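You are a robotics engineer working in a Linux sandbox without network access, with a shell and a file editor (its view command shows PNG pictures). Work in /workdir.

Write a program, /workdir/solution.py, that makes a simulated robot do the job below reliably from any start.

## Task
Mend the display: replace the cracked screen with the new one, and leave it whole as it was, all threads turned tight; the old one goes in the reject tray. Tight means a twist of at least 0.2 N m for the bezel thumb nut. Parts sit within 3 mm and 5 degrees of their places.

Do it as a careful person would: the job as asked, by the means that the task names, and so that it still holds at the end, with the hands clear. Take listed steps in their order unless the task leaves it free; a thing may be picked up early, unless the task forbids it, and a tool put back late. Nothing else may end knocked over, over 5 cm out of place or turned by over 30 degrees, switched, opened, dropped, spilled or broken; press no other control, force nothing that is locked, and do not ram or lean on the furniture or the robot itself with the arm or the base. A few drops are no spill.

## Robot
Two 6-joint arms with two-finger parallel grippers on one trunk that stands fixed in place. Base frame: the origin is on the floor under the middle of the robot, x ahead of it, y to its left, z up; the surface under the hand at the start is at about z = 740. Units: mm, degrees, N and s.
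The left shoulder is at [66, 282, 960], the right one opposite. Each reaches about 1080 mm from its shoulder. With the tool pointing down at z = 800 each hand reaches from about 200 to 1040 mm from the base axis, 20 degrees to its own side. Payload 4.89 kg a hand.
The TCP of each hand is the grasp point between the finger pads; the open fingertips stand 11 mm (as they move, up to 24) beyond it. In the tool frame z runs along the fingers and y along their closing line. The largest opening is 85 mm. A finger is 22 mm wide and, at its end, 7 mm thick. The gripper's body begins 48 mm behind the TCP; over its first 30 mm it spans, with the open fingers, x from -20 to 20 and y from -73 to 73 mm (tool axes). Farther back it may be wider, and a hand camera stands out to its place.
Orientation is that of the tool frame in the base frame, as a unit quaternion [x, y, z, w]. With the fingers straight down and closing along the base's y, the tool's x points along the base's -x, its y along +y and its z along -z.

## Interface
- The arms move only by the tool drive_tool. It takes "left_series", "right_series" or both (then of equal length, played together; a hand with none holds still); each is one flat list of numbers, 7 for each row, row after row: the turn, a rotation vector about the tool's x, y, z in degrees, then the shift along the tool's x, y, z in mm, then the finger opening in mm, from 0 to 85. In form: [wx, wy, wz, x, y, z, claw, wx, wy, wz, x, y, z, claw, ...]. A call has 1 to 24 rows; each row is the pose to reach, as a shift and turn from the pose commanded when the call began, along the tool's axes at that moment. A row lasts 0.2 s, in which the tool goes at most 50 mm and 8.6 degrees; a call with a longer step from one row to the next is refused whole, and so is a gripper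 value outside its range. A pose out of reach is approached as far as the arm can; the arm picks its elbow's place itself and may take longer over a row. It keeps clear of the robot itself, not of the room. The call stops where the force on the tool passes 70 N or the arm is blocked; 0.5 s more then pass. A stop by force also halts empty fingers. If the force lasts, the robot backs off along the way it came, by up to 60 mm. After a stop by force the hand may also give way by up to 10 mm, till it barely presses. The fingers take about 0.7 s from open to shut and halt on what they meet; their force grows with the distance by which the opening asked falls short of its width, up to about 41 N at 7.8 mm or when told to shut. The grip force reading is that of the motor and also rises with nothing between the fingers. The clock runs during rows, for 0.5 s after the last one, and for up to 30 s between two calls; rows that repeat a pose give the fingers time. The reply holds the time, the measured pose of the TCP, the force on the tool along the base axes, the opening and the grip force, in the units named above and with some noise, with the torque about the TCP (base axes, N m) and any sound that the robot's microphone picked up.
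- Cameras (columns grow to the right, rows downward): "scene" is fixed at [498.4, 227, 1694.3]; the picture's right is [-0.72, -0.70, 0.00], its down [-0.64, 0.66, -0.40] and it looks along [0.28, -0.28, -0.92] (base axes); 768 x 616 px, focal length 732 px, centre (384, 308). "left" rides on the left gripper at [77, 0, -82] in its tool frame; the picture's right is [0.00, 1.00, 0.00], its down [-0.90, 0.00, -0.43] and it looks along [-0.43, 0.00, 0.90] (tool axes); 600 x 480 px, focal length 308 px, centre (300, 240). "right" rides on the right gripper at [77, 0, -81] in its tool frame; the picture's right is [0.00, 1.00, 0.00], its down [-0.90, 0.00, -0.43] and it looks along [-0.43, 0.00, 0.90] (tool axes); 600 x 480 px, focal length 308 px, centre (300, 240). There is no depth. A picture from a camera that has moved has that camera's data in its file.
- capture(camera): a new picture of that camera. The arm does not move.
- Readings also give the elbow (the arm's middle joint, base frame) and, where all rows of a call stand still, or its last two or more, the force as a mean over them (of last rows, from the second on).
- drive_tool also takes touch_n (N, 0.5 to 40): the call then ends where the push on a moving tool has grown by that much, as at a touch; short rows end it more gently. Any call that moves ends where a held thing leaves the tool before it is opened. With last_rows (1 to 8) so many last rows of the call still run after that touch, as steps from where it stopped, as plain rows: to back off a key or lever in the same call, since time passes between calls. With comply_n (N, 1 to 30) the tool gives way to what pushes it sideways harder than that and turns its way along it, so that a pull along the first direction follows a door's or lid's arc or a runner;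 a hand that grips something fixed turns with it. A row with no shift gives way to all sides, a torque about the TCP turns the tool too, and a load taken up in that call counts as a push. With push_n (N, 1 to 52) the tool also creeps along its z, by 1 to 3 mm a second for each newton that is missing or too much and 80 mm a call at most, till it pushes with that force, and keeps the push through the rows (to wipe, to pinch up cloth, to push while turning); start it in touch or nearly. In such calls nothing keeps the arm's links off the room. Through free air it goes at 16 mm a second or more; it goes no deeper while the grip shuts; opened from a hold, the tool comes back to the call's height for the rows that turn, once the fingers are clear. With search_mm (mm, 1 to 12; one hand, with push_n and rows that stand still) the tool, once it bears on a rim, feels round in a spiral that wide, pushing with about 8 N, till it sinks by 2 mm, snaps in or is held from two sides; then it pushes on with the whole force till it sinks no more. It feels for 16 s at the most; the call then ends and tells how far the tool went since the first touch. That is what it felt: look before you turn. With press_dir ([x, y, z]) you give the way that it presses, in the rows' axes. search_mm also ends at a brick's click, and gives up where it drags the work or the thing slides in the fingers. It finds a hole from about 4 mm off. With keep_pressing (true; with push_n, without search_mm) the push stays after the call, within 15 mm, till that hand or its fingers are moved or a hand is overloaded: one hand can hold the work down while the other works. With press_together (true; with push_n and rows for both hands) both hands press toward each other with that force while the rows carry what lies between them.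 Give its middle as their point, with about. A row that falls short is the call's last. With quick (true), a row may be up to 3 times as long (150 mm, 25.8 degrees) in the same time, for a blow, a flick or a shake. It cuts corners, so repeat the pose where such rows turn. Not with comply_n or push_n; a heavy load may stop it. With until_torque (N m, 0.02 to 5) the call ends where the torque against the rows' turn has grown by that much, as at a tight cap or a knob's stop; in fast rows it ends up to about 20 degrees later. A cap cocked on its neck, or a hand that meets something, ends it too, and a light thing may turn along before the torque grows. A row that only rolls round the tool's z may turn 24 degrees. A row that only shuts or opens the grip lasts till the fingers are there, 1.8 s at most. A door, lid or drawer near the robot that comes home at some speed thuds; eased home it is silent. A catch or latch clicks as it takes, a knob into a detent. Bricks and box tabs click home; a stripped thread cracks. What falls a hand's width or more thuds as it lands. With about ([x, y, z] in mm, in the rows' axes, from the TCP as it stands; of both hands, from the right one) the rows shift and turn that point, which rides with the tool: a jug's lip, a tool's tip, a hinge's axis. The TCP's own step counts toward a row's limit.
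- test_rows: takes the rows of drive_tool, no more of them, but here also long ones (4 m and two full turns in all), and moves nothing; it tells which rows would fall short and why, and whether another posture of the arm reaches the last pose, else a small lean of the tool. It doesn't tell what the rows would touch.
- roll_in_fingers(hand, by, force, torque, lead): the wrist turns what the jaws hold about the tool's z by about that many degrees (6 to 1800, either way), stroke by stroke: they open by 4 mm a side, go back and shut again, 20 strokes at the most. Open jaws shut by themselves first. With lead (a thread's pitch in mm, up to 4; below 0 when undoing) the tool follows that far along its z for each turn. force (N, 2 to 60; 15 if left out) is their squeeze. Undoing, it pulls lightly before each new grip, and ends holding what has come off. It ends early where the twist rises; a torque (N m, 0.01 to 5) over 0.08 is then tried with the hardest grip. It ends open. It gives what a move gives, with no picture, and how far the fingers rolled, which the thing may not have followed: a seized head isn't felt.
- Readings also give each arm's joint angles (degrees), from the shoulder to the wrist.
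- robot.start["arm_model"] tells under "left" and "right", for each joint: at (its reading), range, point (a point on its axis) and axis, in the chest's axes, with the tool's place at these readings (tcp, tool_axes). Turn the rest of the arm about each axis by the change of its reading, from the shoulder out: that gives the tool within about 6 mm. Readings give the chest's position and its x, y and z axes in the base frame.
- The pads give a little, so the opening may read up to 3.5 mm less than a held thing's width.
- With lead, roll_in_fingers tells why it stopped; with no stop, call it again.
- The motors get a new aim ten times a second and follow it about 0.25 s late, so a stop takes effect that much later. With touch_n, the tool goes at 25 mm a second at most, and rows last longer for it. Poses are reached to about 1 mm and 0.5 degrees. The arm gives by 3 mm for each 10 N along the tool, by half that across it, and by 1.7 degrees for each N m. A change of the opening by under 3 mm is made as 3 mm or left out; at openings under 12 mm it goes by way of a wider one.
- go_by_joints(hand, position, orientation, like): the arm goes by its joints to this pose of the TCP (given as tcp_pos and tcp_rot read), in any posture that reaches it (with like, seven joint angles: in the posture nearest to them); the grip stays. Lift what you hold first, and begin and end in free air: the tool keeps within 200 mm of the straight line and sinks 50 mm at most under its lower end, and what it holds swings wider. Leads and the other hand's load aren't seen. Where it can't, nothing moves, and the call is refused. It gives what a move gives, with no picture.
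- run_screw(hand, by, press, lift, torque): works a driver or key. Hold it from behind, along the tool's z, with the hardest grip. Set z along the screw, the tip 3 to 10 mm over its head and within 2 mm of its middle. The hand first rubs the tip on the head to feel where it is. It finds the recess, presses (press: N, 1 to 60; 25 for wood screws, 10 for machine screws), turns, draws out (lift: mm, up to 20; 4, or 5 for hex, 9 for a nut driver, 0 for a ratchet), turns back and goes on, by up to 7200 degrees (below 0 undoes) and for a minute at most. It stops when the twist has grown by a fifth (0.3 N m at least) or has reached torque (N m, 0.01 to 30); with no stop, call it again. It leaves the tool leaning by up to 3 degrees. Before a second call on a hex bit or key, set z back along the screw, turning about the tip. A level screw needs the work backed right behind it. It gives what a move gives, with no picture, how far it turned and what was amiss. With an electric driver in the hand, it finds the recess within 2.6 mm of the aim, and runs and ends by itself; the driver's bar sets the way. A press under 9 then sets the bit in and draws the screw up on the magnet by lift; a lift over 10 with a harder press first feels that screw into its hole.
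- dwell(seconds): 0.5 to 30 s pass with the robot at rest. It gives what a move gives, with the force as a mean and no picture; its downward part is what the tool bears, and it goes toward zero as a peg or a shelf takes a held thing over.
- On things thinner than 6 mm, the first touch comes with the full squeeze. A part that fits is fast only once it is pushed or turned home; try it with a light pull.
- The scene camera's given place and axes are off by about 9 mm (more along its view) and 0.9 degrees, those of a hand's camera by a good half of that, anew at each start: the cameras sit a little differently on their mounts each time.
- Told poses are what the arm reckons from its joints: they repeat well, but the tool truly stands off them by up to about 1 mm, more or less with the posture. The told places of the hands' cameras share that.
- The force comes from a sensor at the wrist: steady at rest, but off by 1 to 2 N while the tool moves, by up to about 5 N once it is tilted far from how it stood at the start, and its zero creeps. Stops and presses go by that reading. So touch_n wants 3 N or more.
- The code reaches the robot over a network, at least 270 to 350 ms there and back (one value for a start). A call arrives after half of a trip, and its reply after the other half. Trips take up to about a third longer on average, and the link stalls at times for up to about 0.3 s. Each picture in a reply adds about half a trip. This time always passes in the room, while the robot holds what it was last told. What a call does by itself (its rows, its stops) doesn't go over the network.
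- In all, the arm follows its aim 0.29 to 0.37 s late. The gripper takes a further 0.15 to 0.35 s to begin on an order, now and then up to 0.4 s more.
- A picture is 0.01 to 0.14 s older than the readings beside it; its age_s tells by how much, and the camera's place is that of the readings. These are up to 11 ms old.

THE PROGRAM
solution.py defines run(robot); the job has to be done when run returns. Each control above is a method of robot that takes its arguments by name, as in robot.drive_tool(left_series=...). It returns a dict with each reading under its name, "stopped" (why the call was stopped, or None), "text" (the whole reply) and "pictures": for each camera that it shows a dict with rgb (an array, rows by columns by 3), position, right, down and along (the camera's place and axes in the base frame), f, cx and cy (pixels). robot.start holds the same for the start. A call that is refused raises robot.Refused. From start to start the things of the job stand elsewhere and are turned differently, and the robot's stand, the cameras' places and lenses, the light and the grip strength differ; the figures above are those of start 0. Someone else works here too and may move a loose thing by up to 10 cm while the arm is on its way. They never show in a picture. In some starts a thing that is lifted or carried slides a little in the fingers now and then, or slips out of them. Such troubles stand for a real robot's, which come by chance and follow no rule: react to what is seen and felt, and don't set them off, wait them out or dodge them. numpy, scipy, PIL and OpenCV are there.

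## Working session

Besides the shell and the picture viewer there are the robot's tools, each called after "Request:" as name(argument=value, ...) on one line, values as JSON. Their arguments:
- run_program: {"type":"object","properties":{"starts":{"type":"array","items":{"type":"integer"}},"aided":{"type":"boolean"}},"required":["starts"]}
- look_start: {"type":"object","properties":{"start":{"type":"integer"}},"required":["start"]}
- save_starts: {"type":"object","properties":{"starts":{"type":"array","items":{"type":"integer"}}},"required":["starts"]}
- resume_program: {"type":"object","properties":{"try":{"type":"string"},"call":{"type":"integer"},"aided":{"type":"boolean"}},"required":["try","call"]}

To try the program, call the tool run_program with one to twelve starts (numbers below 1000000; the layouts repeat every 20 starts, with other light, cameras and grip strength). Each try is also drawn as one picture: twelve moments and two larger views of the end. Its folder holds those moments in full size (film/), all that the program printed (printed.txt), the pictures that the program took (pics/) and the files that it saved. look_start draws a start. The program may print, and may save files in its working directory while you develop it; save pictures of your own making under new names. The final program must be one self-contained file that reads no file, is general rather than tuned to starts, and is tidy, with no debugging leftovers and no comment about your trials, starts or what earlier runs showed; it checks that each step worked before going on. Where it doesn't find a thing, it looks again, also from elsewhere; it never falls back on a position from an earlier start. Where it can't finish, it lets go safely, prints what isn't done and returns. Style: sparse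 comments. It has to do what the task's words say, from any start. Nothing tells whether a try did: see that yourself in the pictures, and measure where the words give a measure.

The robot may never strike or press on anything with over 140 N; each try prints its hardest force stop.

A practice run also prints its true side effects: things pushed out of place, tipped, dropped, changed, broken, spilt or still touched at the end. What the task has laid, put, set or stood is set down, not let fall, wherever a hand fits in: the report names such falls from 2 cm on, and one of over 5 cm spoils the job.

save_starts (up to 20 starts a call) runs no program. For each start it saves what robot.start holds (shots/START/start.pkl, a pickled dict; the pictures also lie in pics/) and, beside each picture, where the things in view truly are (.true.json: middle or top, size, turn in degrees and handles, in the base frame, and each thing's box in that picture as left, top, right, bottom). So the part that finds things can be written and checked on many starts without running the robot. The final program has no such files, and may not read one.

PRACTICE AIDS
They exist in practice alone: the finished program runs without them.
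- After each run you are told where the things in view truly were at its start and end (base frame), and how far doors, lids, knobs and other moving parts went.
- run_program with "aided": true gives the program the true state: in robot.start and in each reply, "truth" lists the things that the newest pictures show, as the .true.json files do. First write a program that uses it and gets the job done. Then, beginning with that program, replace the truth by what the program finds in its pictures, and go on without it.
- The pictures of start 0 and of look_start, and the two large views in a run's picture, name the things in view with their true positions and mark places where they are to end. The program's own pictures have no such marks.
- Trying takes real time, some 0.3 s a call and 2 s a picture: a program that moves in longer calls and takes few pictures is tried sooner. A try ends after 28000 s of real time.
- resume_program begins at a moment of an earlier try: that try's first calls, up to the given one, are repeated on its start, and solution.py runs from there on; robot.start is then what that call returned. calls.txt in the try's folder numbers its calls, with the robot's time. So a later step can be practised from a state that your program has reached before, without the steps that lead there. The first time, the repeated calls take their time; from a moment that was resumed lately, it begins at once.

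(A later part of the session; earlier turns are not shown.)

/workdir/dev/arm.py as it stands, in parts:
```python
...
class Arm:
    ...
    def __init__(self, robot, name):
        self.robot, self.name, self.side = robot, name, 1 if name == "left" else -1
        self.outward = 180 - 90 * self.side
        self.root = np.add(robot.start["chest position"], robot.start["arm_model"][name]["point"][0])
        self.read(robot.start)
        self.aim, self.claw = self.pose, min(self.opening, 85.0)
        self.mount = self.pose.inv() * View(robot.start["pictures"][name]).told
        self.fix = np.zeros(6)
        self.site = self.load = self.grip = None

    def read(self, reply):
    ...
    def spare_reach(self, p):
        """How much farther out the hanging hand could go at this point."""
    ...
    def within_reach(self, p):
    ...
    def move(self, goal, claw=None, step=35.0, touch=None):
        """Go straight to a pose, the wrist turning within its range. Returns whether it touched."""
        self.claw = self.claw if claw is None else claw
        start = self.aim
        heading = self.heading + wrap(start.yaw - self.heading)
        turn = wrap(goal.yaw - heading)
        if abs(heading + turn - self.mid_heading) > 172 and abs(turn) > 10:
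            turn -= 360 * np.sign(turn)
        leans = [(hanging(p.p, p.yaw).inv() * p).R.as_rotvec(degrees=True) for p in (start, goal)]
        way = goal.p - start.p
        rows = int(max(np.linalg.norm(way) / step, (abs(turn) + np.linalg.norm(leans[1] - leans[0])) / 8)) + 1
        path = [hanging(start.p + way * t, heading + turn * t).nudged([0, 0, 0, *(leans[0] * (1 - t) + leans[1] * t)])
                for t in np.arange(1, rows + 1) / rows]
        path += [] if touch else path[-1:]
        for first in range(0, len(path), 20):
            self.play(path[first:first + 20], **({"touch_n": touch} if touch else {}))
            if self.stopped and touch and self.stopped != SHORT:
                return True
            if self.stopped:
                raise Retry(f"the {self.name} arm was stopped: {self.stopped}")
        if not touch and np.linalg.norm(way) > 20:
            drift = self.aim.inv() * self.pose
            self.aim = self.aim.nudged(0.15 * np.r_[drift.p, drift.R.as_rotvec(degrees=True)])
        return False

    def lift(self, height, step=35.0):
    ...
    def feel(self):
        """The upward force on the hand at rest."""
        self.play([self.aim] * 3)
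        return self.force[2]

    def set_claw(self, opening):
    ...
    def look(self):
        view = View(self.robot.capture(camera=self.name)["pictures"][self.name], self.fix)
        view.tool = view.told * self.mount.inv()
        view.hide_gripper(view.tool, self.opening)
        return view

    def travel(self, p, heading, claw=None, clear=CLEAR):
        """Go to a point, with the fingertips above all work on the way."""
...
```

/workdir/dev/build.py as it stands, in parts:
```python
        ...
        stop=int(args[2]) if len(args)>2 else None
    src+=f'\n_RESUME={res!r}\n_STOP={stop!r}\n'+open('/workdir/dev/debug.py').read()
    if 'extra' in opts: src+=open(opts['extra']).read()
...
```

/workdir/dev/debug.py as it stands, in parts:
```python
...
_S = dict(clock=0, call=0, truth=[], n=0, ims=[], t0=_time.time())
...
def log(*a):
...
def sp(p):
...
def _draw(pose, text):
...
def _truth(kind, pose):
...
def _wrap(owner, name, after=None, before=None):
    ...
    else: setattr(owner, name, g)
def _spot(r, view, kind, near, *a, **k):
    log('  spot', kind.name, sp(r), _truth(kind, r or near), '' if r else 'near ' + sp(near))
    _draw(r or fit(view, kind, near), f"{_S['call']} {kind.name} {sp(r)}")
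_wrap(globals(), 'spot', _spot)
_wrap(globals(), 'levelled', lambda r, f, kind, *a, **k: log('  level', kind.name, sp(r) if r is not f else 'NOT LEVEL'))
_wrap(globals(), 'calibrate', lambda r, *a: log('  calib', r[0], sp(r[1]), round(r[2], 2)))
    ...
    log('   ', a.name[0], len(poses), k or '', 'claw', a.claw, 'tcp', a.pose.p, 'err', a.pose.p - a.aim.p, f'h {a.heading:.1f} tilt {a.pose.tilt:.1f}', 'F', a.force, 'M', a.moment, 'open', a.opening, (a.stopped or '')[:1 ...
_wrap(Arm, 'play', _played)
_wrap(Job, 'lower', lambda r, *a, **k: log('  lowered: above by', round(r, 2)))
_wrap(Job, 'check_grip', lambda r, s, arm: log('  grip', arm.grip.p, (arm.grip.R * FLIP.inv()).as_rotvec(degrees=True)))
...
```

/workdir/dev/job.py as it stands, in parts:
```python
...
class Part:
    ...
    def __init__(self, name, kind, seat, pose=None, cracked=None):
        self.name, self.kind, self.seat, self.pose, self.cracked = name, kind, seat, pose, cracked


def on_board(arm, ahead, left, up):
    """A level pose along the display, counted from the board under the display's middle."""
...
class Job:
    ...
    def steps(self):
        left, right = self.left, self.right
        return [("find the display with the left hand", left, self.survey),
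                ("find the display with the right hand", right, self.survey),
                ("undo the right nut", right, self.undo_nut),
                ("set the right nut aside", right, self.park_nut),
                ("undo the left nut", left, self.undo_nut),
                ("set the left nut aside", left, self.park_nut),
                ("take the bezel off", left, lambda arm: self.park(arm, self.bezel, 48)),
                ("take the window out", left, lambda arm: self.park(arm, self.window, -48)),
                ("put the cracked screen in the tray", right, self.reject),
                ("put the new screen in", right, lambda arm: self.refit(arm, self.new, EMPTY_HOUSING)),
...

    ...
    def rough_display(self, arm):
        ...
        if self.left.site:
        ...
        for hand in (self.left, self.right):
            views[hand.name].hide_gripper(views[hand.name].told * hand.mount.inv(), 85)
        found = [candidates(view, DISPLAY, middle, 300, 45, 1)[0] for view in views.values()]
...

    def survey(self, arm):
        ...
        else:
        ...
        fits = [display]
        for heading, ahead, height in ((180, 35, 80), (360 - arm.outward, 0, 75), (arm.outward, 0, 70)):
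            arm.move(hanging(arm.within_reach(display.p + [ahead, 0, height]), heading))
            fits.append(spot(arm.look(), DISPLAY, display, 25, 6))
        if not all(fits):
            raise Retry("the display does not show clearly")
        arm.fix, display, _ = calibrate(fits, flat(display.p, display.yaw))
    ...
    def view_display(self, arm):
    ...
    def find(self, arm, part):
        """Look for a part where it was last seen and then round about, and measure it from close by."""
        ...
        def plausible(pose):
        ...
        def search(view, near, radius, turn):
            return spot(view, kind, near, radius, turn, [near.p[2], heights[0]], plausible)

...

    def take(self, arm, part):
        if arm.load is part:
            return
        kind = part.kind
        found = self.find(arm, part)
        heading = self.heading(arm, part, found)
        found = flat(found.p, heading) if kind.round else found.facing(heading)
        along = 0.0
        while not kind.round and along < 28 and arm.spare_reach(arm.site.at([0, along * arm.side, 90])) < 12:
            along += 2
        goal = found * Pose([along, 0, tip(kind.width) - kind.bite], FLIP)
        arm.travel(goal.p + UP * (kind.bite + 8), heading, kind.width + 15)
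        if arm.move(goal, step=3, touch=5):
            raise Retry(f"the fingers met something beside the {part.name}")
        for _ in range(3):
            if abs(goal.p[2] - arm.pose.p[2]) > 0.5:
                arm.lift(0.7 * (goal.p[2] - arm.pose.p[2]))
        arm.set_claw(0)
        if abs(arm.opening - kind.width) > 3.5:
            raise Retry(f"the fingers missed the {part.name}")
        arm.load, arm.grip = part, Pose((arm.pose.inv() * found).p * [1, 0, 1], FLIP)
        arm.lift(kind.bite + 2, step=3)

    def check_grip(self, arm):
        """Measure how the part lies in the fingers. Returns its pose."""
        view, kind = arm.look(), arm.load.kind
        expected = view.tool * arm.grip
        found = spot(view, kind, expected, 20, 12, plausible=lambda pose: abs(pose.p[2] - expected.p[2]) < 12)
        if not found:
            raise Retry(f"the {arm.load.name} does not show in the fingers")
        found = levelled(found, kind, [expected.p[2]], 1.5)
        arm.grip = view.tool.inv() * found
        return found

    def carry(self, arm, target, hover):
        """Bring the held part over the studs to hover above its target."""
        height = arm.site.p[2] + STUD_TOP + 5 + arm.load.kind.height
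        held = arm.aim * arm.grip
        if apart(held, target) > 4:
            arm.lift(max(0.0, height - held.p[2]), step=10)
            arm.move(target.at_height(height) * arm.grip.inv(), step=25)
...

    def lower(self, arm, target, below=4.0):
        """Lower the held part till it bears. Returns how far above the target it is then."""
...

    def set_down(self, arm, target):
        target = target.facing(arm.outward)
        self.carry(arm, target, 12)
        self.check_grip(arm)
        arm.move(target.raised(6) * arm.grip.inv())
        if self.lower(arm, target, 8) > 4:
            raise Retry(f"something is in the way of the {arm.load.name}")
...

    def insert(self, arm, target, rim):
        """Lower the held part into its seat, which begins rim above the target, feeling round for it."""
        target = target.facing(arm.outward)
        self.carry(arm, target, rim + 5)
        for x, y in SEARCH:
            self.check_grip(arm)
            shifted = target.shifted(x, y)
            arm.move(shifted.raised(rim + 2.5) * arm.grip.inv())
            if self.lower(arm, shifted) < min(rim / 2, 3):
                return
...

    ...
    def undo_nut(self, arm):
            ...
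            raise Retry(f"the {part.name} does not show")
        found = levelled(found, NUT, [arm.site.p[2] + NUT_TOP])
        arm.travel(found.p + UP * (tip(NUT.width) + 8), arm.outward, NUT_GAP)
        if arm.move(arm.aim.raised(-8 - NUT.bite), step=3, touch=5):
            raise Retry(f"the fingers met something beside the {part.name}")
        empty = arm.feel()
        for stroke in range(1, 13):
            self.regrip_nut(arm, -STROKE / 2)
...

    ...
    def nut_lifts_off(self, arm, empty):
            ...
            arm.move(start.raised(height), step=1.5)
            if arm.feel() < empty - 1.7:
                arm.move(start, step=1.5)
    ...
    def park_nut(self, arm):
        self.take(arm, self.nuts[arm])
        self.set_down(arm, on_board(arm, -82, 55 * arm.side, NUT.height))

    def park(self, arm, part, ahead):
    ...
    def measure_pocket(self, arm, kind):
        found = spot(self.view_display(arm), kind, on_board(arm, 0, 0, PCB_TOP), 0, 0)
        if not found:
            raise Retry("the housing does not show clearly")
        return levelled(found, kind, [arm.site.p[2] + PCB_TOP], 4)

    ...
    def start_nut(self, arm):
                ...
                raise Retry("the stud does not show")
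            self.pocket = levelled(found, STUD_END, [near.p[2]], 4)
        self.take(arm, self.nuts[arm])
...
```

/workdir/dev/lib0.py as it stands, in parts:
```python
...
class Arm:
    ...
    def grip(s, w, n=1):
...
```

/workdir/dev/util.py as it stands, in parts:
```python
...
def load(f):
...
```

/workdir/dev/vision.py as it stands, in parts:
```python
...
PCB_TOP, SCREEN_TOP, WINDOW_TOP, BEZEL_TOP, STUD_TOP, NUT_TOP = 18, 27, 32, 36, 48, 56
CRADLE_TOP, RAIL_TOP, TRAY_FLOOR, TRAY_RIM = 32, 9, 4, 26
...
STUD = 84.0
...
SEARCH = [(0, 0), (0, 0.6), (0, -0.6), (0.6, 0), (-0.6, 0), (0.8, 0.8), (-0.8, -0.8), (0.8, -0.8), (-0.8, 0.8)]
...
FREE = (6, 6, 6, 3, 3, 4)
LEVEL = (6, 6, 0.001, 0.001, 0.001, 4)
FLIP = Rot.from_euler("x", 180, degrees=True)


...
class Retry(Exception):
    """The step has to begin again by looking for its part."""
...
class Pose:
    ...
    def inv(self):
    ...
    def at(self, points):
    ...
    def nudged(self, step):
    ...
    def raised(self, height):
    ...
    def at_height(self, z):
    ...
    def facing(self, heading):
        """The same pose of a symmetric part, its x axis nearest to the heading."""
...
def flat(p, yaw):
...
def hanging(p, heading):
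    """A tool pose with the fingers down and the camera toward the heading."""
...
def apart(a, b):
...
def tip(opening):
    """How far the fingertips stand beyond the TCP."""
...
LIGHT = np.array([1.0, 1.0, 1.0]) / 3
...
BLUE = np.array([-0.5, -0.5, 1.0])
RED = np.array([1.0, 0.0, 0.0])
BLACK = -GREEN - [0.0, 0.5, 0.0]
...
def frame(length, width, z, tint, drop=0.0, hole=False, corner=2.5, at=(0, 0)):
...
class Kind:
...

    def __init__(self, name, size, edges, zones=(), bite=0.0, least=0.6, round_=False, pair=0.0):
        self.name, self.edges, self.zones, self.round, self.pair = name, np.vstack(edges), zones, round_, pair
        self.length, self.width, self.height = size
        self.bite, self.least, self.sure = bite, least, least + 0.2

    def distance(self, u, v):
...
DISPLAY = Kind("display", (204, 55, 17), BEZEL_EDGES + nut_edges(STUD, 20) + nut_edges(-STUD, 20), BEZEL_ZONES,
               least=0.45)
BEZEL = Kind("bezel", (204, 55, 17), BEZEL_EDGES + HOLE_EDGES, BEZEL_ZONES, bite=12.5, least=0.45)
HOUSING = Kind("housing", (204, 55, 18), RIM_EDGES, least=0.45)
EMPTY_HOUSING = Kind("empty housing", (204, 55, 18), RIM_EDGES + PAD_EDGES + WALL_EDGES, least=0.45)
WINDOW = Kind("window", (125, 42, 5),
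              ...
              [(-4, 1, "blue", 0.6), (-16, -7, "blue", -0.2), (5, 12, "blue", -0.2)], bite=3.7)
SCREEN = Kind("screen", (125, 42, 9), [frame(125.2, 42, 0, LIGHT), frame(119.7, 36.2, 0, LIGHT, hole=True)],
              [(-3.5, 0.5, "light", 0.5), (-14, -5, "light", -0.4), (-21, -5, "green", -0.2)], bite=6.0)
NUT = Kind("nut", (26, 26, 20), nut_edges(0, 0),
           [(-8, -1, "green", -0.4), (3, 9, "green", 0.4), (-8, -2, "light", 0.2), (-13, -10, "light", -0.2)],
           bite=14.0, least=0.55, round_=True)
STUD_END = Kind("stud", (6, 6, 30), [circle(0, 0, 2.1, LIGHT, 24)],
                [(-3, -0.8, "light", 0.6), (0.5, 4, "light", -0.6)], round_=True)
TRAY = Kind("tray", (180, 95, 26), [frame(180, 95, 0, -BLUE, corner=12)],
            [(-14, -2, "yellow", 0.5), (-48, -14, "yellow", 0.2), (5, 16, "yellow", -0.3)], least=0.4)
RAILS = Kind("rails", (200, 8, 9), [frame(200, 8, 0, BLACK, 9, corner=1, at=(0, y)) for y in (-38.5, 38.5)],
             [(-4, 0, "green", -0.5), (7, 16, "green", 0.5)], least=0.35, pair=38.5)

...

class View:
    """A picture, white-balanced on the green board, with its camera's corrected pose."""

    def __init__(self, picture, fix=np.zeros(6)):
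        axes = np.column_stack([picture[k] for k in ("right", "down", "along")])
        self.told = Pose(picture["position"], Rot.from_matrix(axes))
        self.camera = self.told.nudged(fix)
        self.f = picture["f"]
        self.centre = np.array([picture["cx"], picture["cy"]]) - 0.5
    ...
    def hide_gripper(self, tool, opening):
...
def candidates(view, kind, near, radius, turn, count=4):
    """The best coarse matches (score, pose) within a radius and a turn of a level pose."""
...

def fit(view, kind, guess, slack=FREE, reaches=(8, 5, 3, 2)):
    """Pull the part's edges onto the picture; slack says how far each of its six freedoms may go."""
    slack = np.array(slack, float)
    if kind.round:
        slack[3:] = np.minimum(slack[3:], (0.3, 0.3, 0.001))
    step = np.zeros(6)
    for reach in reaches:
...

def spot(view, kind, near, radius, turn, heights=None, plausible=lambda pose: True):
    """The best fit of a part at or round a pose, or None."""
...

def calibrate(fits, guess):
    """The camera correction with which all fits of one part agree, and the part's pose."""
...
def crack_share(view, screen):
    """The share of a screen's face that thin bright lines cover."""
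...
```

View /workdir/pics/a.png

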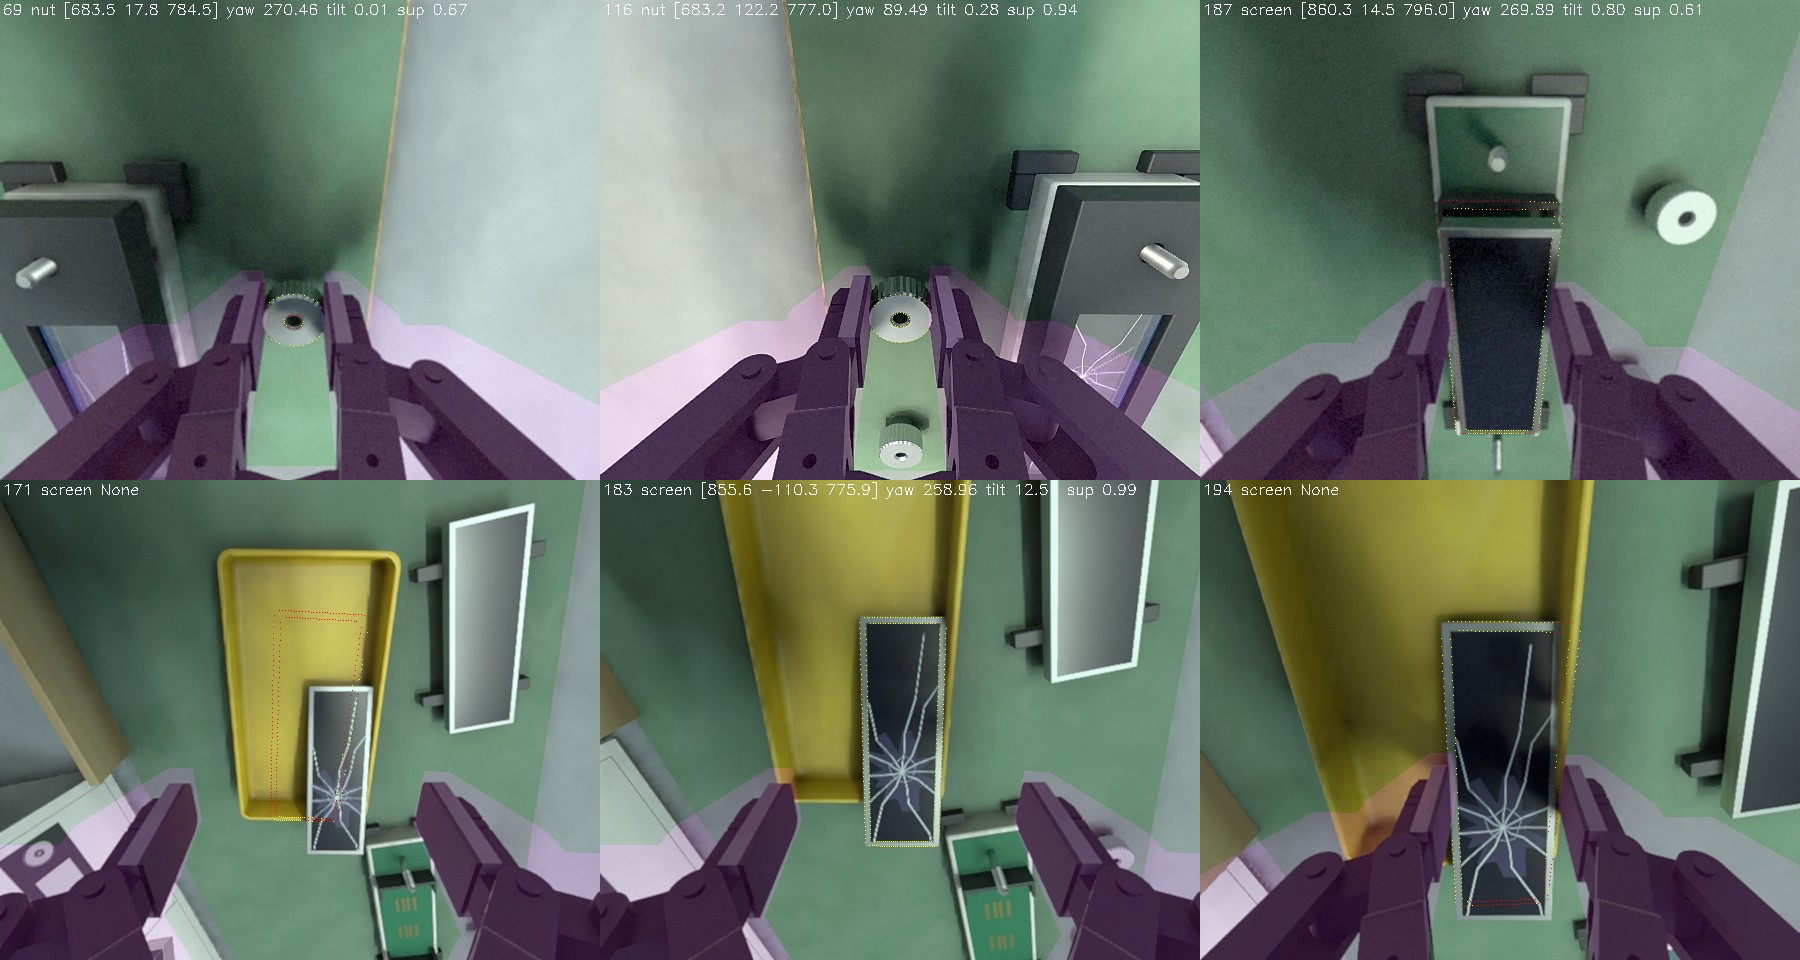

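```bash
cd /workdir; python - <<'E'
s=open('dev/vision.py').read()
# camera from the TCP reading
s=s.replace('''    def __init__(self, picture, fix=np.zeros(6)):
        axes = np.column_stack([picture[k] for k in ("right", "down", "along")])
        self.told = Pose(picture["position"], Rot.from_matrix(axes))
        self.camera = self.told.nudged(fix)
''','''    def __init__(self, picture, told=None, fix=np.zeros(6)):
        self.told = told or camera_pose(picture)
        self.camera = self.told.nudged(fix)
''')
s=s.replace('''class View:''','''def camera_pose(picture):
    axes = np.column_stack([picture[k] for k in ("right", "down", "along")])
    return Pose(picture["position"], Rot.from_matrix(axes))


class View:''')
s=s.replace('''least=0.6, round_=False, pair=0.0):''','''least=0.7, slack=FREE, round_=False, pair=0.0):''')
s=s.replace('''        self.bite, self.least, self.sure = bite, least, least + 0.2
''','''        self.bite, self.least, self.sure, self.slack = bite, least, least + 0.2, slack
''')
s=s.replace('''LEVEL = (6, 6, 0.001, 0.001, 0.001, 4)
''','''LEVEL = (6, 6, 0.001, 0.001, 0.001, 4)
ROUND = (6, 6, 0.001, 0.001, 0.001, 0.001)
''')
s=s.replace('RIM_EDGES, least=0.45)','RIM_EDGES, least=0.45, slack=LEVEL)').replace('WALL_EDGES, least=0.45)','WALL_EDGES, least=0.45, slack=LEVEL)')
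s=s.replace('least=0.55, round_=True)','least=0.55, slack=ROUND, round_=True)')
s=s.replace('(0.5, 4, "light", -0.6)], round_=True)','(0.5, 4, "light", -0.6)], least=0.6, slack=ROUND, round_=True)')
s=s.replace('least=0.35, pair=38.5)','least=0.3, slack=LEVEL, pair=38.5)').replace('-0.3)], least=0.4)','-0.3)], least=0.4, slack=LEVEL)')
s=s.replace('frame(125.2, 42, 0, LIGHT)','frame(125.2, 42, 0, PALE)').replace('RED = np','PALE = np.array([0.15, 0.15, 0.7])\nRED = np')
s=s.replace('''def fit(view, kind, guess, slack=FREE, reaches=(8, 5, 3, 2)):
    """Pull the part's edges onto the picture; slack says how far each of its six freedoms may go."""
    slack = np.array(slack, float)
    if kind.round:
        slack[3:] = np.minimum(slack[3:], (0.3, 0.3, 0.001))
''','''def fit(view, kind, guess, slack=None, reaches=(8, 5, 3, 2)):
    """Pull the part's edges onto the picture; slack says how far each of its six freedoms may go."""
    slack = np.array(slack or kind.slack, float)
''')
a=s.index("def spot("); b=s.index("def calibrate(")
s=s[:a]+'''def best_fit(view, kind, guesses, plausible=lambda pose: True):
    """The first sure fit from these guesses, else the best fair one, else None."""
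    best = None
    for guess in guesses:
        found = fit(view, kind, guess)
        if found.support > (best.support if best else kind.least) and plausible(found):
            best = found
        if best and best.support > kind.sure:
            break
    return best


def guesses_round(view, kind, near, radius, turn, heights):
    """Poses to start a fit from: where the part is expected, coarse matches, then these tipped."""
    yield near
    matches = [match for z in heights for match in candidates(view, kind, flat(near.p, near.yaw).at_height(z), radius, turn)]
    matches.sort(key=lambda match: apart(match[1], near) / 1000 - match[0])
    poses = [pose for score, pose in matches if score > 0.15]
    yield from poses[:8]
    if kind.slack is FREE:
        for roll, pitch in ((0, 10), (0, -10), (0, 22), (0, -22), (25, 0), (-25, 0), (15, 12), (-15, 12), (15, -12), (-15, -12)):
            yield from (pose.nudged([0, 0, 0, roll, pitch, 0]) for pose in poses[:4])


def spot(view, kind, near, radius, turn, heights=None, plausible=lambda pose: True):
    return best_fit(view, kind, guesses_round(view, kind, near, radius, turn, heights or [near.p[2]]), plausible)


def levelled(found, kind, heights, tolerance=2.2):
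    """The fit again with the part level, if it lies at one of these heights."""
    z = min(heights, key=lambda z: abs(z - found.p[2]))
    if kind.slack is not FREE or found.tilt > 1.8 or abs(z - found.p[2]) > tolerance:
        return found
    camera = found.view.camera.p
    p = camera + (found.p - camera) * (z - camera[2]) / (found.p[2] - camera[2])
    level = fit(found.view, kind, flat(p, found.yaw), LEVEL, (5, 3, 2))
    return level if level.support > found.support - 0.3 else found


'''+s[b:]
open('dev/vision.py','w').write(s)

s=open('dev/arm.py').read()
s=s.replace('View(robot.start["pictures"][name]).told','camera_pose(robot.start["pictures"][name])')
s=s.replace('''        view = View(self.robot.capture(camera=self.name)["pictures"][self.name], self.fix)
        view.tool = view.told * self.mount.inv()
        view.hide_gripper(view.tool, self.opening)
''','''        """A new picture. The camera's place is counted from the TCP's reading, so that both share their errors."""
        picture = self.robot.capture(camera=self.name)["pictures"][self.name]
        self.pose = Pose(self.pose.p, camera_pose(picture).R * self.mount.R.inv())
        view = View(picture, self.pose * self.mount, self.fix)
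        view.hide_gripper(self.pose, self.opening)
''')
s=s.replace("path += [] if touch else path[-1:]","path += [] if touch else path[-1:] * 2")
s=s.replace("""        if not touch and np.linalg.norm(way) > 20:""","""        if not touch and np.linalg.norm(way) > 10:""")
s=s.replace("0.15 * np.r_","0.2 * np.r_")
open('dev/arm.py','w').write(s)

s=open('dev/job.py').read()
s=s.replace('''            views[hand.name].hide_gripper(views[hand.name].told * hand.mount.inv(), 85)''','''            views[hand.name].hide_gripper(views[hand.name].told * hand.mount.inv(), 85)''')
s=s.replace('''        for heading, ahead, height in ((180, 35, 80), (360 - arm.outward, 0, 75), (arm.outward, 0, 70)):
            arm.move(hanging(arm.within_reach(display.p + [ahead, 0, height]), heading))
            fits.append(spot(arm.look(), DISPLAY, display, 25, 6))
        if not all(fits):
''','''        for turn, ahead, out, height in ((180, 0, 0, 75), (90, 35, -50, 85), (90, 35, 60, 85), (0, 0, 65, 110),
                                         (0, -55, 10, 90), (0, 0, 0, 70)):
            p = display.p + [ahead, out * arm.side, height]
            arm.move(hanging(arm.within_reach(p), arm.outward + turn * arm.side))
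            fits.append(spot(arm.look(), DISPLAY, display, 25, 6))
        fits = [found for found in fits if found and found.tilt < 3]
        if len(fits) < 6:
''')
a=s.index("    def take(self"); b=s.index("    def lower(self")
s=s[:a]+'''    def take(self, arm, part):
        if arm.load is part:
            return
        kind = part.kind
        found = self.find(arm, part)
        heading = self.heading(arm, part, found)
        found = flat(found.p, heading) if kind.round else found.facing(heading)
        goal = found * Pose([self.grip_place(arm, part, found), 0, tip(kind.width) - kind.bite], FLIP)
        part.misses += 1
        above = goal.shifted(z=-kind.bite - 8)
        arm.travel(above.p, heading, kind.width + 14)
        arm.move(above) if found.tilt > 1 else None
        if arm.move(goal, step=3, touch=5):
            raise Retry(f"the fingers met something beside the {part.name}")
        for _ in range(3):
            if abs(goal.p[2] - arm.pose.p[2]) > 0.5:
                arm.lift(0.7 * (goal.p[2] - arm.pose.p[2]))
        empty = arm.feel()
        arm.set_claw(0)
        if not -3.5 < arm.opening - kind.width < 1.6:
            raise Retry(f"the fingers missed the {part.name}")
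        if np.hypot(*(arm.force - empty)[:2]) > 1.5:
            arm.move(Pose(arm.pose.p, arm.aim.R).at_height(arm.aim.p[2]))
        start = arm.aim
        arm.load, arm.grip = part, Pose((arm.pose.inv() * found).p * [1, 0, 1], FLIP)
        arm.lift(8, step=2.5)
        if arm.feel()[2] < empty[2] - 2.2:
            arm.move(start, step=2.5, touch=5)
            arm.load = None
            raise Retry(f"something came along with the {part.name}")
        part.misses = 0

    @staticmethod
    def grip_place(arm, part, found):
        """Where along its length to take a part: elsewhere after a miss, and so that its seat is in reach."""
        if part.kind.round:
            return 0.0
        if part.misses:
            uphill = 1 if found.R.apply([1, 0, 0])[2] >= 0 else -1
            return uphill * (0, 26, -26, 42, -42)[part.misses % 5]
        return next((d for d in range(0, 28, 2) if arm.spare_reach(arm.site.at([0, d * arm.side, 90])) > 12), 28)

    def check_grip(self, arm):
        """Measure how the part lies in the fingers."""
        view, kind = arm.look(), arm.load.kind
        expected = arm.pose * arm.grip
        pivot = arm.pose.shifted(z=tip(kind.width) - kind.bite / 2)
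        slides = [(0, 0), (3, 0), (-3, 0), (6, 0), (-6, 0)] if kind.round else sorted(
            ((x, turn) for x in range(-12, 13, 4) for turn in range(-16, 17, 4)), key=lambda s: np.hypot(*s))
        found = best_fit(view, kind, (pivot.nudged([x, 0, 0, 0, turn, 0]) * pivot.inv() * expected for x, turn in slides))
        if not found:
            raise Retry(f"the {arm.load.name} does not show in the fingers")
        if expected.tilt < 1:
            found = levelled(found, kind, [expected.p[2]], 1.5)
        arm.grip = arm.pose.inv() * found

    def carry(self, arm, target):
        """Bring the held part above its target: lengthwise and over the studs at the display, lower beyond it."""
        kind, held = arm.load.kind, arm.aim * arm.grip
        way = [held, target]
        if not kind.round and min(apart(pose, arm.site) for pose in way) < 30 < apart(held, target):
            way.insert(1, on_board(arm, 0, arm.side * (115 + kind.length / 2), 0).facing(target.yaw))
        for i, pose in enumerate(way if apart(held, target) > 4 else [target]):
            ahead, left, _ = np.abs(arm.site.inv().at(pose.p))
            near = ahead < 45 + kind.width / 2 and left < 120 + kind.length / 2
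            bottom = (STUD_TOP if near else TRAY_RIM) + 8
            z = max(arm.site.p[2] + bottom + kind.height, held.p[2] + 4 if i == 0 else 0)
            if arm.move(pose.at_height(z) * arm.grip.inv(), step=20):
                raise Retry("")
            if pose is not held:
                self.check_grip(arm)

    def approach(self, arm, pose):
        if arm.move(pose * arm.grip.inv(), step=4, touch=4):
            arm.lift(5)
            raise Retry(f"something is in the way of the {arm.load.name}")

'''+s[b:]
s=s.replace('''            if arm.move(pose.at_height(z) * arm.grip.inv(), step=20):
                raise Retry("")
''','''            arm.move(pose.at_height(z) * arm.grip.inv(), step=20)
''')
s=s.replace('''        self.carry(arm, target, 12)
        self.check_grip(arm)
        arm.move(target.raised(6) * arm.grip.inv())
''','''        self.carry(arm, target)
        self.approach(arm, target.raised(5))
''')
s=s.replace('''        self.carry(arm, target, rim + 5)
        for x, y in SEARCH:
            self.check_grip(arm)
            shifted = target.shifted(x, y)
            arm.move(shifted.raised(rim + 2.5) * arm.grip.inv())
''','''        self.carry(arm, target)
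        self.approach(arm, target.raised(rim + 4))
        for x, y in SEARCH:
            arm.move(arm.aim)
            self.check_grip(arm)
            shifted = target.shifted(x, y)
            arm.move(shifted.raised(rim + 2.5) * arm.grip.inv())
''')
s=s.replace('''        self.name, self.kind, self.seat, self.pose, self.cracked = name, kind, seat, pose, cracked
''','''        self.name, self.kind, self.seat, self.pose, self.cracked = name, kind, seat, pose, cracked
        self.misses = 0
''')
s=s.replace("empty = arm.feel()\n        for stroke","empty = arm.feel()[2]\n        for stroke").replace("if arm.feel() < empty - 1.7","if arm.feel()[2] < empty - 1.7")
s=s.replace('''        found = levelled(found, NUT, [arm.site.p[2] + NUT_TOP])
''','')
s=s.replace('''        return levelled(found, kind, [arm.site.p[2] + PCB_TOP], 4)''','''        return found''')
s=s.replace('''levelled(found, STUD_END, [near.p[2]], 4)''','found')
s=s.replace("on_board(arm, 0, 0, PCB_TOP), 0, 0)","on_board(arm, 0, 0, PCB_TOP), 0, 0, [])")
s=s.replace("self.park(arm, self.bezel, 48)","self.park(arm, self.bezel, 35)")
s=s.replace("on_board(arm, -82, 55 * arm.side, NUT.height)","on_board(arm, -80, STUD * arm.side, NUT.height)")
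s=s.replace("[near.p[2], heights[0]], plausible)","[heights[0], heights[0] + 10, heights[0] + 22] if kind.slack is FREE else None, plausible)")
s=s.replace('''        found = spot(self.view_display(arm), kind, on_board(arm, 0, 0, PCB_TOP), 0, 0, [])
''','''        near = on_board(arm, 0, 0, PCB_TOP)
        found = best_fit(self.view_display(arm), kind, [near.shifted(x, y) for x, y in ((0, 0), (2, 0), (-2, 0))])
''')
open('dev/job.py','w').write(s)
s=open('dev/arm.py').read()
s=s.replace('''        """The upward force on the hand at rest."""''','''        """The force on the hand at rest."""''').replace("return self.force[2]","return self.force")
open('dev/arm.py','w').write(s)
s=open('dev/debug.py').read()
a=s.index("def _spot("); b=s.index("_wrap(globals(), 'levelled'")
s=s[:a]+'''_bf = best_fit
def best_fit(view, kind, guesses, *a, **k):
    used = []
    def gen():
        for g in guesses: used.append(g); yield g
    r = _bf(view, kind, gen(), *a, **k)
    log('  spot', kind.name, f'#{len(used)}', sp(r), _truth(kind, r or used[0]), '' if r else 'near ' + sp(used[0]))
    _draw(r or fit(view, kind, used[0]), f"{_S['call']} {kind.name} {sp(r)}")
    return r
'''+s[b:]
s=s.replace("log('  level', kind.name, sp(r) if r is not f else 'NOT LEVEL'))","kind.slack is FREE and log('  level', kind.name, sp(r) if r is not f else 'NOT LEVEL'))")
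s=s.replace("_wrap(Arm, 'play', _played)","_wrap(Arm, 'play', _played)\n_wrap(Arm, 'lose', None, lambda a: log('  LOST', a.pose.p, a.opening, a.stopped))")
open('dev/debug.py','w').write(s)
E
python dev/build.py debug; cat > dev/t10.py <<'E'
import sys,time,pickle; sys.path.insert(0,'dev')
exec(open('dev/vision.py').read()); from util import load,sp
d=pickle.load(open('runs/009_start9/state_08.pkl','rb'))['arms']['right']
import glob
caps=[int(l.split()[0]) for l in open('runs/009_start9/calls.txt') if 'capture' in l]
fs=[f for f in sorted(glob.glob('runs/009_start9/pics/*.png')) if '000_' not in f]
mount=Pose(d['mount'][1],Rot.from_quat(d['mount'][2]))
for k in (171,173,175,177,179,181):
    v=View(load(fs[caps.index(k)]),None,d['fix']); v.hide_gripper(v.told*mount.inv(),85)
    t=time.time(); r=spot(v,SCREEN,flat((867,-163,758),78),150,90,[758.5,768.5,780.5],lambda p:crack_share(v,p)>.025)
    print(k,r and sp(r),time.time()-t)
E
python dev/t10.py
```

```text
171 [854.1 -109.9 775.0] yaw 78.79 tilt 13.09 sup 0.99 7.085330247879028
173 None 12.627384185791016
175 [856.6 -109.4 775.9] yaw 78.67 tilt 11.10 sup 0.95 1.2204272747039795
177 None 11.212114095687866
179 None 7.332844972610474
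181 [853.3 -108.2 774.8] yaw 79.05 tilt 12.86 sup 1.00 3.1766951084136963
```

Request:
run_program(starts=[0,14,9,1,2,3], aided=true)

```text
start 0: the program ran to its end; ended at 1010 s after 428 calls; force stops 0; side effects: none; picture: runs/010_start0/film.png
truly, at the start (base frame, mm): new screen middle [703.0, -185.0, 763.0], turned -90.0 degrees; display window middle [763.0, 75.0, 779.0], turned -90.0 degrees; display bezel middle [763.0, 75.0, 777.0], turned -90.0 degrees; bezel thumb nut middle [763.0, 159.0, 796.0], turned -90.0 degrees; bezel thumb nut middle [763.0, -9.0, 796.0], turned -90.0 degrees; cracked screen middle [763.0, 75.0, 772.0], turned -90.0 degrees; reject tray top [843.0, -185.0, 754.0], turned -90.0 degrees; reject tray middle [843.0, -185.0, 763.0], turned -90.0 degrees; display housing middle [763.0, 75.0, 774.0], turned -90.0 degrees; display work board middle [803.0, 75.0, 766.0], turned -90.0 degrees
truly, at the end (base frame, mm): new screen middle [763.0, 74.0, 772.0], turned -90.0 degrees; display window middle [763.0, 74.0, 781.0], turned -90.0 degrees; display bezel middle [762.0, 74.0, 779.0], turned -90.0 degrees; bezel thumb nut middle [764.0, 158.0, 795.0], turned -109.0 degrees; bezel thumb nut middle [762.0, -10.0, 801.0], turned 55.0 degrees; cracked screen middle [843.0, -185.0, 758.0], turned -90.0 degrees; reject tray top [843.0, -185.0, 754.0], turned -90.0 degrees; reject tray middle [843.0, -185.0, 763.0], turned -90.0 degrees; display housing middle [763.0, 74.0, 774.0], turned -90.0 degrees; display work board middle [803.0, 75.0, 766.0], turned -90.0 degrees
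Trying again: the window does not lie in its seat.
The display is mended.
sim 1009.5 real 1712 calls 428

start 14: the program ran to its end; ended at 687 s after 230 calls; force stops 0; side effects: none; picture: runs/010_start14/film.png
truly, at the start (base frame, mm): new screen middle [803.0, -235.0, 763.0], turned -90.0 degrees; display window middle [863.0, 25.0, 779.0], turned -90.0 degrees; display bezel middle [863.0, 25.0, 777.0], turned -90.0 degrees; bezel thumb nut middle [863.0, 109.0, 796.0], turned -90.0 degrees; bezel thumb nut middle [863.0, -59.0, 796.0], turned -90.0 degrees; cracked screen middle [863.0, 25.0, 772.0], turned -90.0 degrees; reject tray top [943.0, -235.0, 754.0], turned -90.0 degrees; display housing middle [863.0, 25.0, 774.0], turned -90.0 degrees; reject tray middle [943.0, -235.0, 763.0], turned -90.0 degrees
truly, at the end (base frame, mm): new screen middle [863.0, 23.0, 779.0], turned -89.0 degrees; display window middle [864.0, 276.0, 761.0], turned -90.0 degrees; display bezel middle [948.0, 277.0, 767.0], turned -90.0 degrees; bezel thumb nut middle [782.0, 109.0, 760.0], turned 159.0 degrees; bezel thumb nut middle [783.0, -60.0, 760.0], turned -31.0 degrees; cracked screen middle [943.0, -235.0, 758.0], turned -90.0 degrees; reject tray top [943.0, -235.0, 754.0], turned -90.0 degrees; reject tray middle [943.0, -235.0, 763.0], turned -90.0 degrees; display housing middle [863.0, 25.0, 774.0], turned -90.0 degrees; display work board middle [903.0, 25.0, 766.0], turned -90.0 degrees
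Trying again: the new screen does not show in the fingers.
Trying again: the new screen does not show in the fingers.
Trying again: the new screen does not show in the fingers.
Trying again: the new screen does not show in the fingers.
Trying again: the new screen does not show in the fingers.
Giving up: the new screen does not show in the fingers.
Stopped: the new screen does not show in the fingers. Not done: put the new screen in; put the window back; put the bezel back; put the left nut on; tighten the left nut; put the right nut on; tighten the right nut.
sim 687.3 real 1254 calls 230

start 9: the program ran to its end; ended at 923 s after 389 calls; force stops 0; side effects: none; picture: runs/010_start9/film.png
truly, at the start (base frame, mm): new screen middle [753.0, -185.0, 763.0], turned -90.0 degrees; display window middle [813.0, 75.0, 779.0], turned -90.0 degrees; display bezel middle [813.0, 75.0, 777.0], turned -90.0 degrees; bezel thumb nut middle [813.0, 159.0, 796.0], turned -90.0 degrees; bezel thumb nut middle [813.0, -9.0, 796.0], turned -90.0 degrees; cracked screen middle [813.0, 75.0, 772.0], turned -90.0 degrees; reject tray top [866.0, -162.0, 754.0], turned -103.0 degrees; reject tray middle [866.0, -162.0, 763.0], turned -103.0 degrees; display housing middle [813.0, 75.0, 774.0], turned -90.0 degrees; display work board middle [853.0, 75.0, 766.0], turned -90.0 degrees
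truly, at the end (base frame, mm): new screen middle [812.0, 74.0, 772.0], turned -90.0 degrees; display window middle [812.0, 73.0, 780.0], turned -90.0 degrees; display bezel middle [812.0, 74.0, 779.0], turned -90.0 degrees; bezel thumb nut middle [812.0, 158.0, 795.0], turned -107.0 degrees; bezel thumb nut middle [812.0, -10.0, 800.0], turned -155.0 degrees; cracked screen middle [866.0, -163.0, 758.0], turned -103.0 degrees; reject tray top [866.0, -162.0, 754.0], turned -103.0 degrees; reject tray middle [866.0, -162.0, 763.0], turned -103.0 degrees; display housing middle [812.0, 74.0, 774.0], turned -90.0 degrees; display work board middle [853.0, 75.0, 766.0], turned -90.0 degrees
The display is mended.
sim 923.3 real 1539 calls 389

start 1: the program ran to its end; ended at 988 s after 422 calls; force stops 0; side effects: none; picture: runs/010_start1/film.png
truly, at the start (base frame, mm): new screen middle [753.0, -285.0, 763.0], turned -90.0 degrees; display window middle [813.0, -25.0, 779.0], turned -90.0 degrees; display bezel middle [813.0, -25.0, 777.0], turned -90.0 degrees; bezel thumb nut middle [813.0, 59.0, 796.0], turned -90.0 degrees; bezel thumb nut middle [813.0, -109.0, 796.0], turned -90.0 degrees; cracked screen middle [813.0, -25.0, 772.0], turned -90.0 degrees; reject tray top [852.0, -270.0, 754.0], turned 97.0 degrees; reject tray middle [852.0, -270.0, 763.0], turned 97.0 degrees; display housing middle [813.0, -25.0, 774.0], turned -90.0 degrees; display work board middle [853.0, -25.0, 766.0], turned -90.0 degrees
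truly, at the end (base frame, mm): new screen middle [812.0, -26.0, 772.0], turned -90.0 degrees; display window middle [812.0, -26.0, 779.0], turned -90.0 degrees; display bezel middle [812.0, -26.0, 777.0], turned -90.0 degrees; bezel thumb nut middle [813.0, 58.0, 795.0], turned 97.0 degrees; bezel thumb nut middle [812.0, -110.0, 796.0], turned 57.0 degrees; cracked screen middle [852.0, -270.0, 758.0], turned -83.0 degrees; reject tray top [852.0, -270.0, 754.0], turned 97.0 degrees; reject tray middle [852.0, -270.0, 763.0], turned 97.0 degrees; display housing middle [812.0, -26.0, 774.0], turned -90.0 degrees; display work board middle [853.0, -25.0, 766.0], turned -90.0 degrees
The display is mended.
sim 987.4 real 1614 calls 422

start 2: the program ran to its end; ended at 884 s after 378 calls; force stops 0; side effects: none; picture: runs/010_start2/film.png
truly, at the start (base frame, mm): new screen middle [603.0, -185.0, 763.0], turned -90.0 degrees; display window middle [663.0, 75.0, 779.0], turned -90.0 degrees; display bezel middle [663.0, 75.0, 777.0], turned -90.0 degrees; bezel thumb nut middle [663.0, 159.0, 796.0], turned -90.0 degrees; bezel thumb nut middle [663.0, -9.0, 796.0], turned -90.0 degrees; cracked screen middle [663.0, 75.0, 772.0], turned -90.0 degrees; reject tray top [743.0, -185.0, 754.0], turned -90.0 degrees; display housing middle [663.0, 75.0, 774.0], turned -90.0 degrees; display work board middle [703.0, 75.0, 766.0], turned -90.0 degrees; reject tray middle [743.0, -185.0, 763.0], turned -90.0 degrees
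truly, at the end (base frame, mm): new screen middle [664.0, 74.0, 772.0], turned -90.0 degrees; display window middle [663.0, 75.0, 781.0], turned -90.0 degrees; display bezel middle [663.0, 75.0, 779.0], turned -90.0 degrees; bezel thumb nut middle [664.0, 159.0, 795.0], turned -101.0 degrees; bezel thumb nut middle [663.0, -9.0, 801.0], turned 6.0 degrees; cracked screen middle [742.0, -202.0, 758.0], turned -90.0 degrees; reject tray top [743.0, -185.0, 754.0], turned -90.0 degrees; reject tray middle [743.0, -185.0, 763.0], turned -90.0 degrees; display housing middle [663.0, 75.0, 774.0], turned -90.0 degrees; display work board middle [703.0, 75.0, 766.0], turned -90.0 degrees
The display is mended.
sim 883.6 real 1405 calls 378

start 3: the program ran to its end; ended at 982 s after 408 calls; force stops 0; side effects: none; picture: runs/010_start3/film.png
truly, at the start (base frame, mm): new screen middle [653.0, -185.0, 763.0], turned -90.0 degrees; display window middle [713.0, 75.0, 779.0], turned -90.0 degrees; display bezel middle [713.0, 75.0, 777.0], turned -90.0 degrees; bezel thumb nut middle [713.0, 159.0, 796.0], turned -90.0 degrees; bezel thumb nut middle [713.0, -9.0, 796.0], turned -90.0 degrees; cracked screen middle [713.0, 75.0, 772.0], turned -90.0 degrees; reject tray top [793.0, -185.0, 754.0], turned -90.0 degrees; display housing middle [713.0, 75.0, 774.0], turned -90.0 degrees; display work board middle [753.0, 75.0, 766.0], turned -90.0 degrees; display leaflet middle [1033.0, 75.0, 873.0], turned -90.0 degrees; reject tray middle [793.0, -185.0, 763.0], turned -90.0 degrees
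truly, at the end (base frame, mm): new screen middle [713.0, 76.0, 772.0], turned -90.0 degrees; display window middle [713.0, 76.0, 781.0], turned -90.0 degrees; display bezel middle [713.0, 76.0, 779.0], turned -90.0 degrees; bezel thumb nut middle [714.0, 160.0, 795.0], turned -109.0 degrees; bezel thumb nut middle [712.0, -8.0, 801.0], turned -20.0 degrees; cracked screen middle [792.0, -186.0, 758.0], turned -90.0 degrees; reject tray top [793.0, -185.0, 754.0], turned -90.0 degrees; reject tray middle [793.0, -185.0, 763.0], turned -90.0 degrees; display housing middle [713.0, 76.0, 774.0], turned -90.0 degrees; display work board middle [753.0, 75.0, 766.0], turned -90.0 degrees
Trying again: the stud does not show.
Trying again: the fingers missed the left nut.
The display is mended.
sim 981.7 real 1656 calls 408
```

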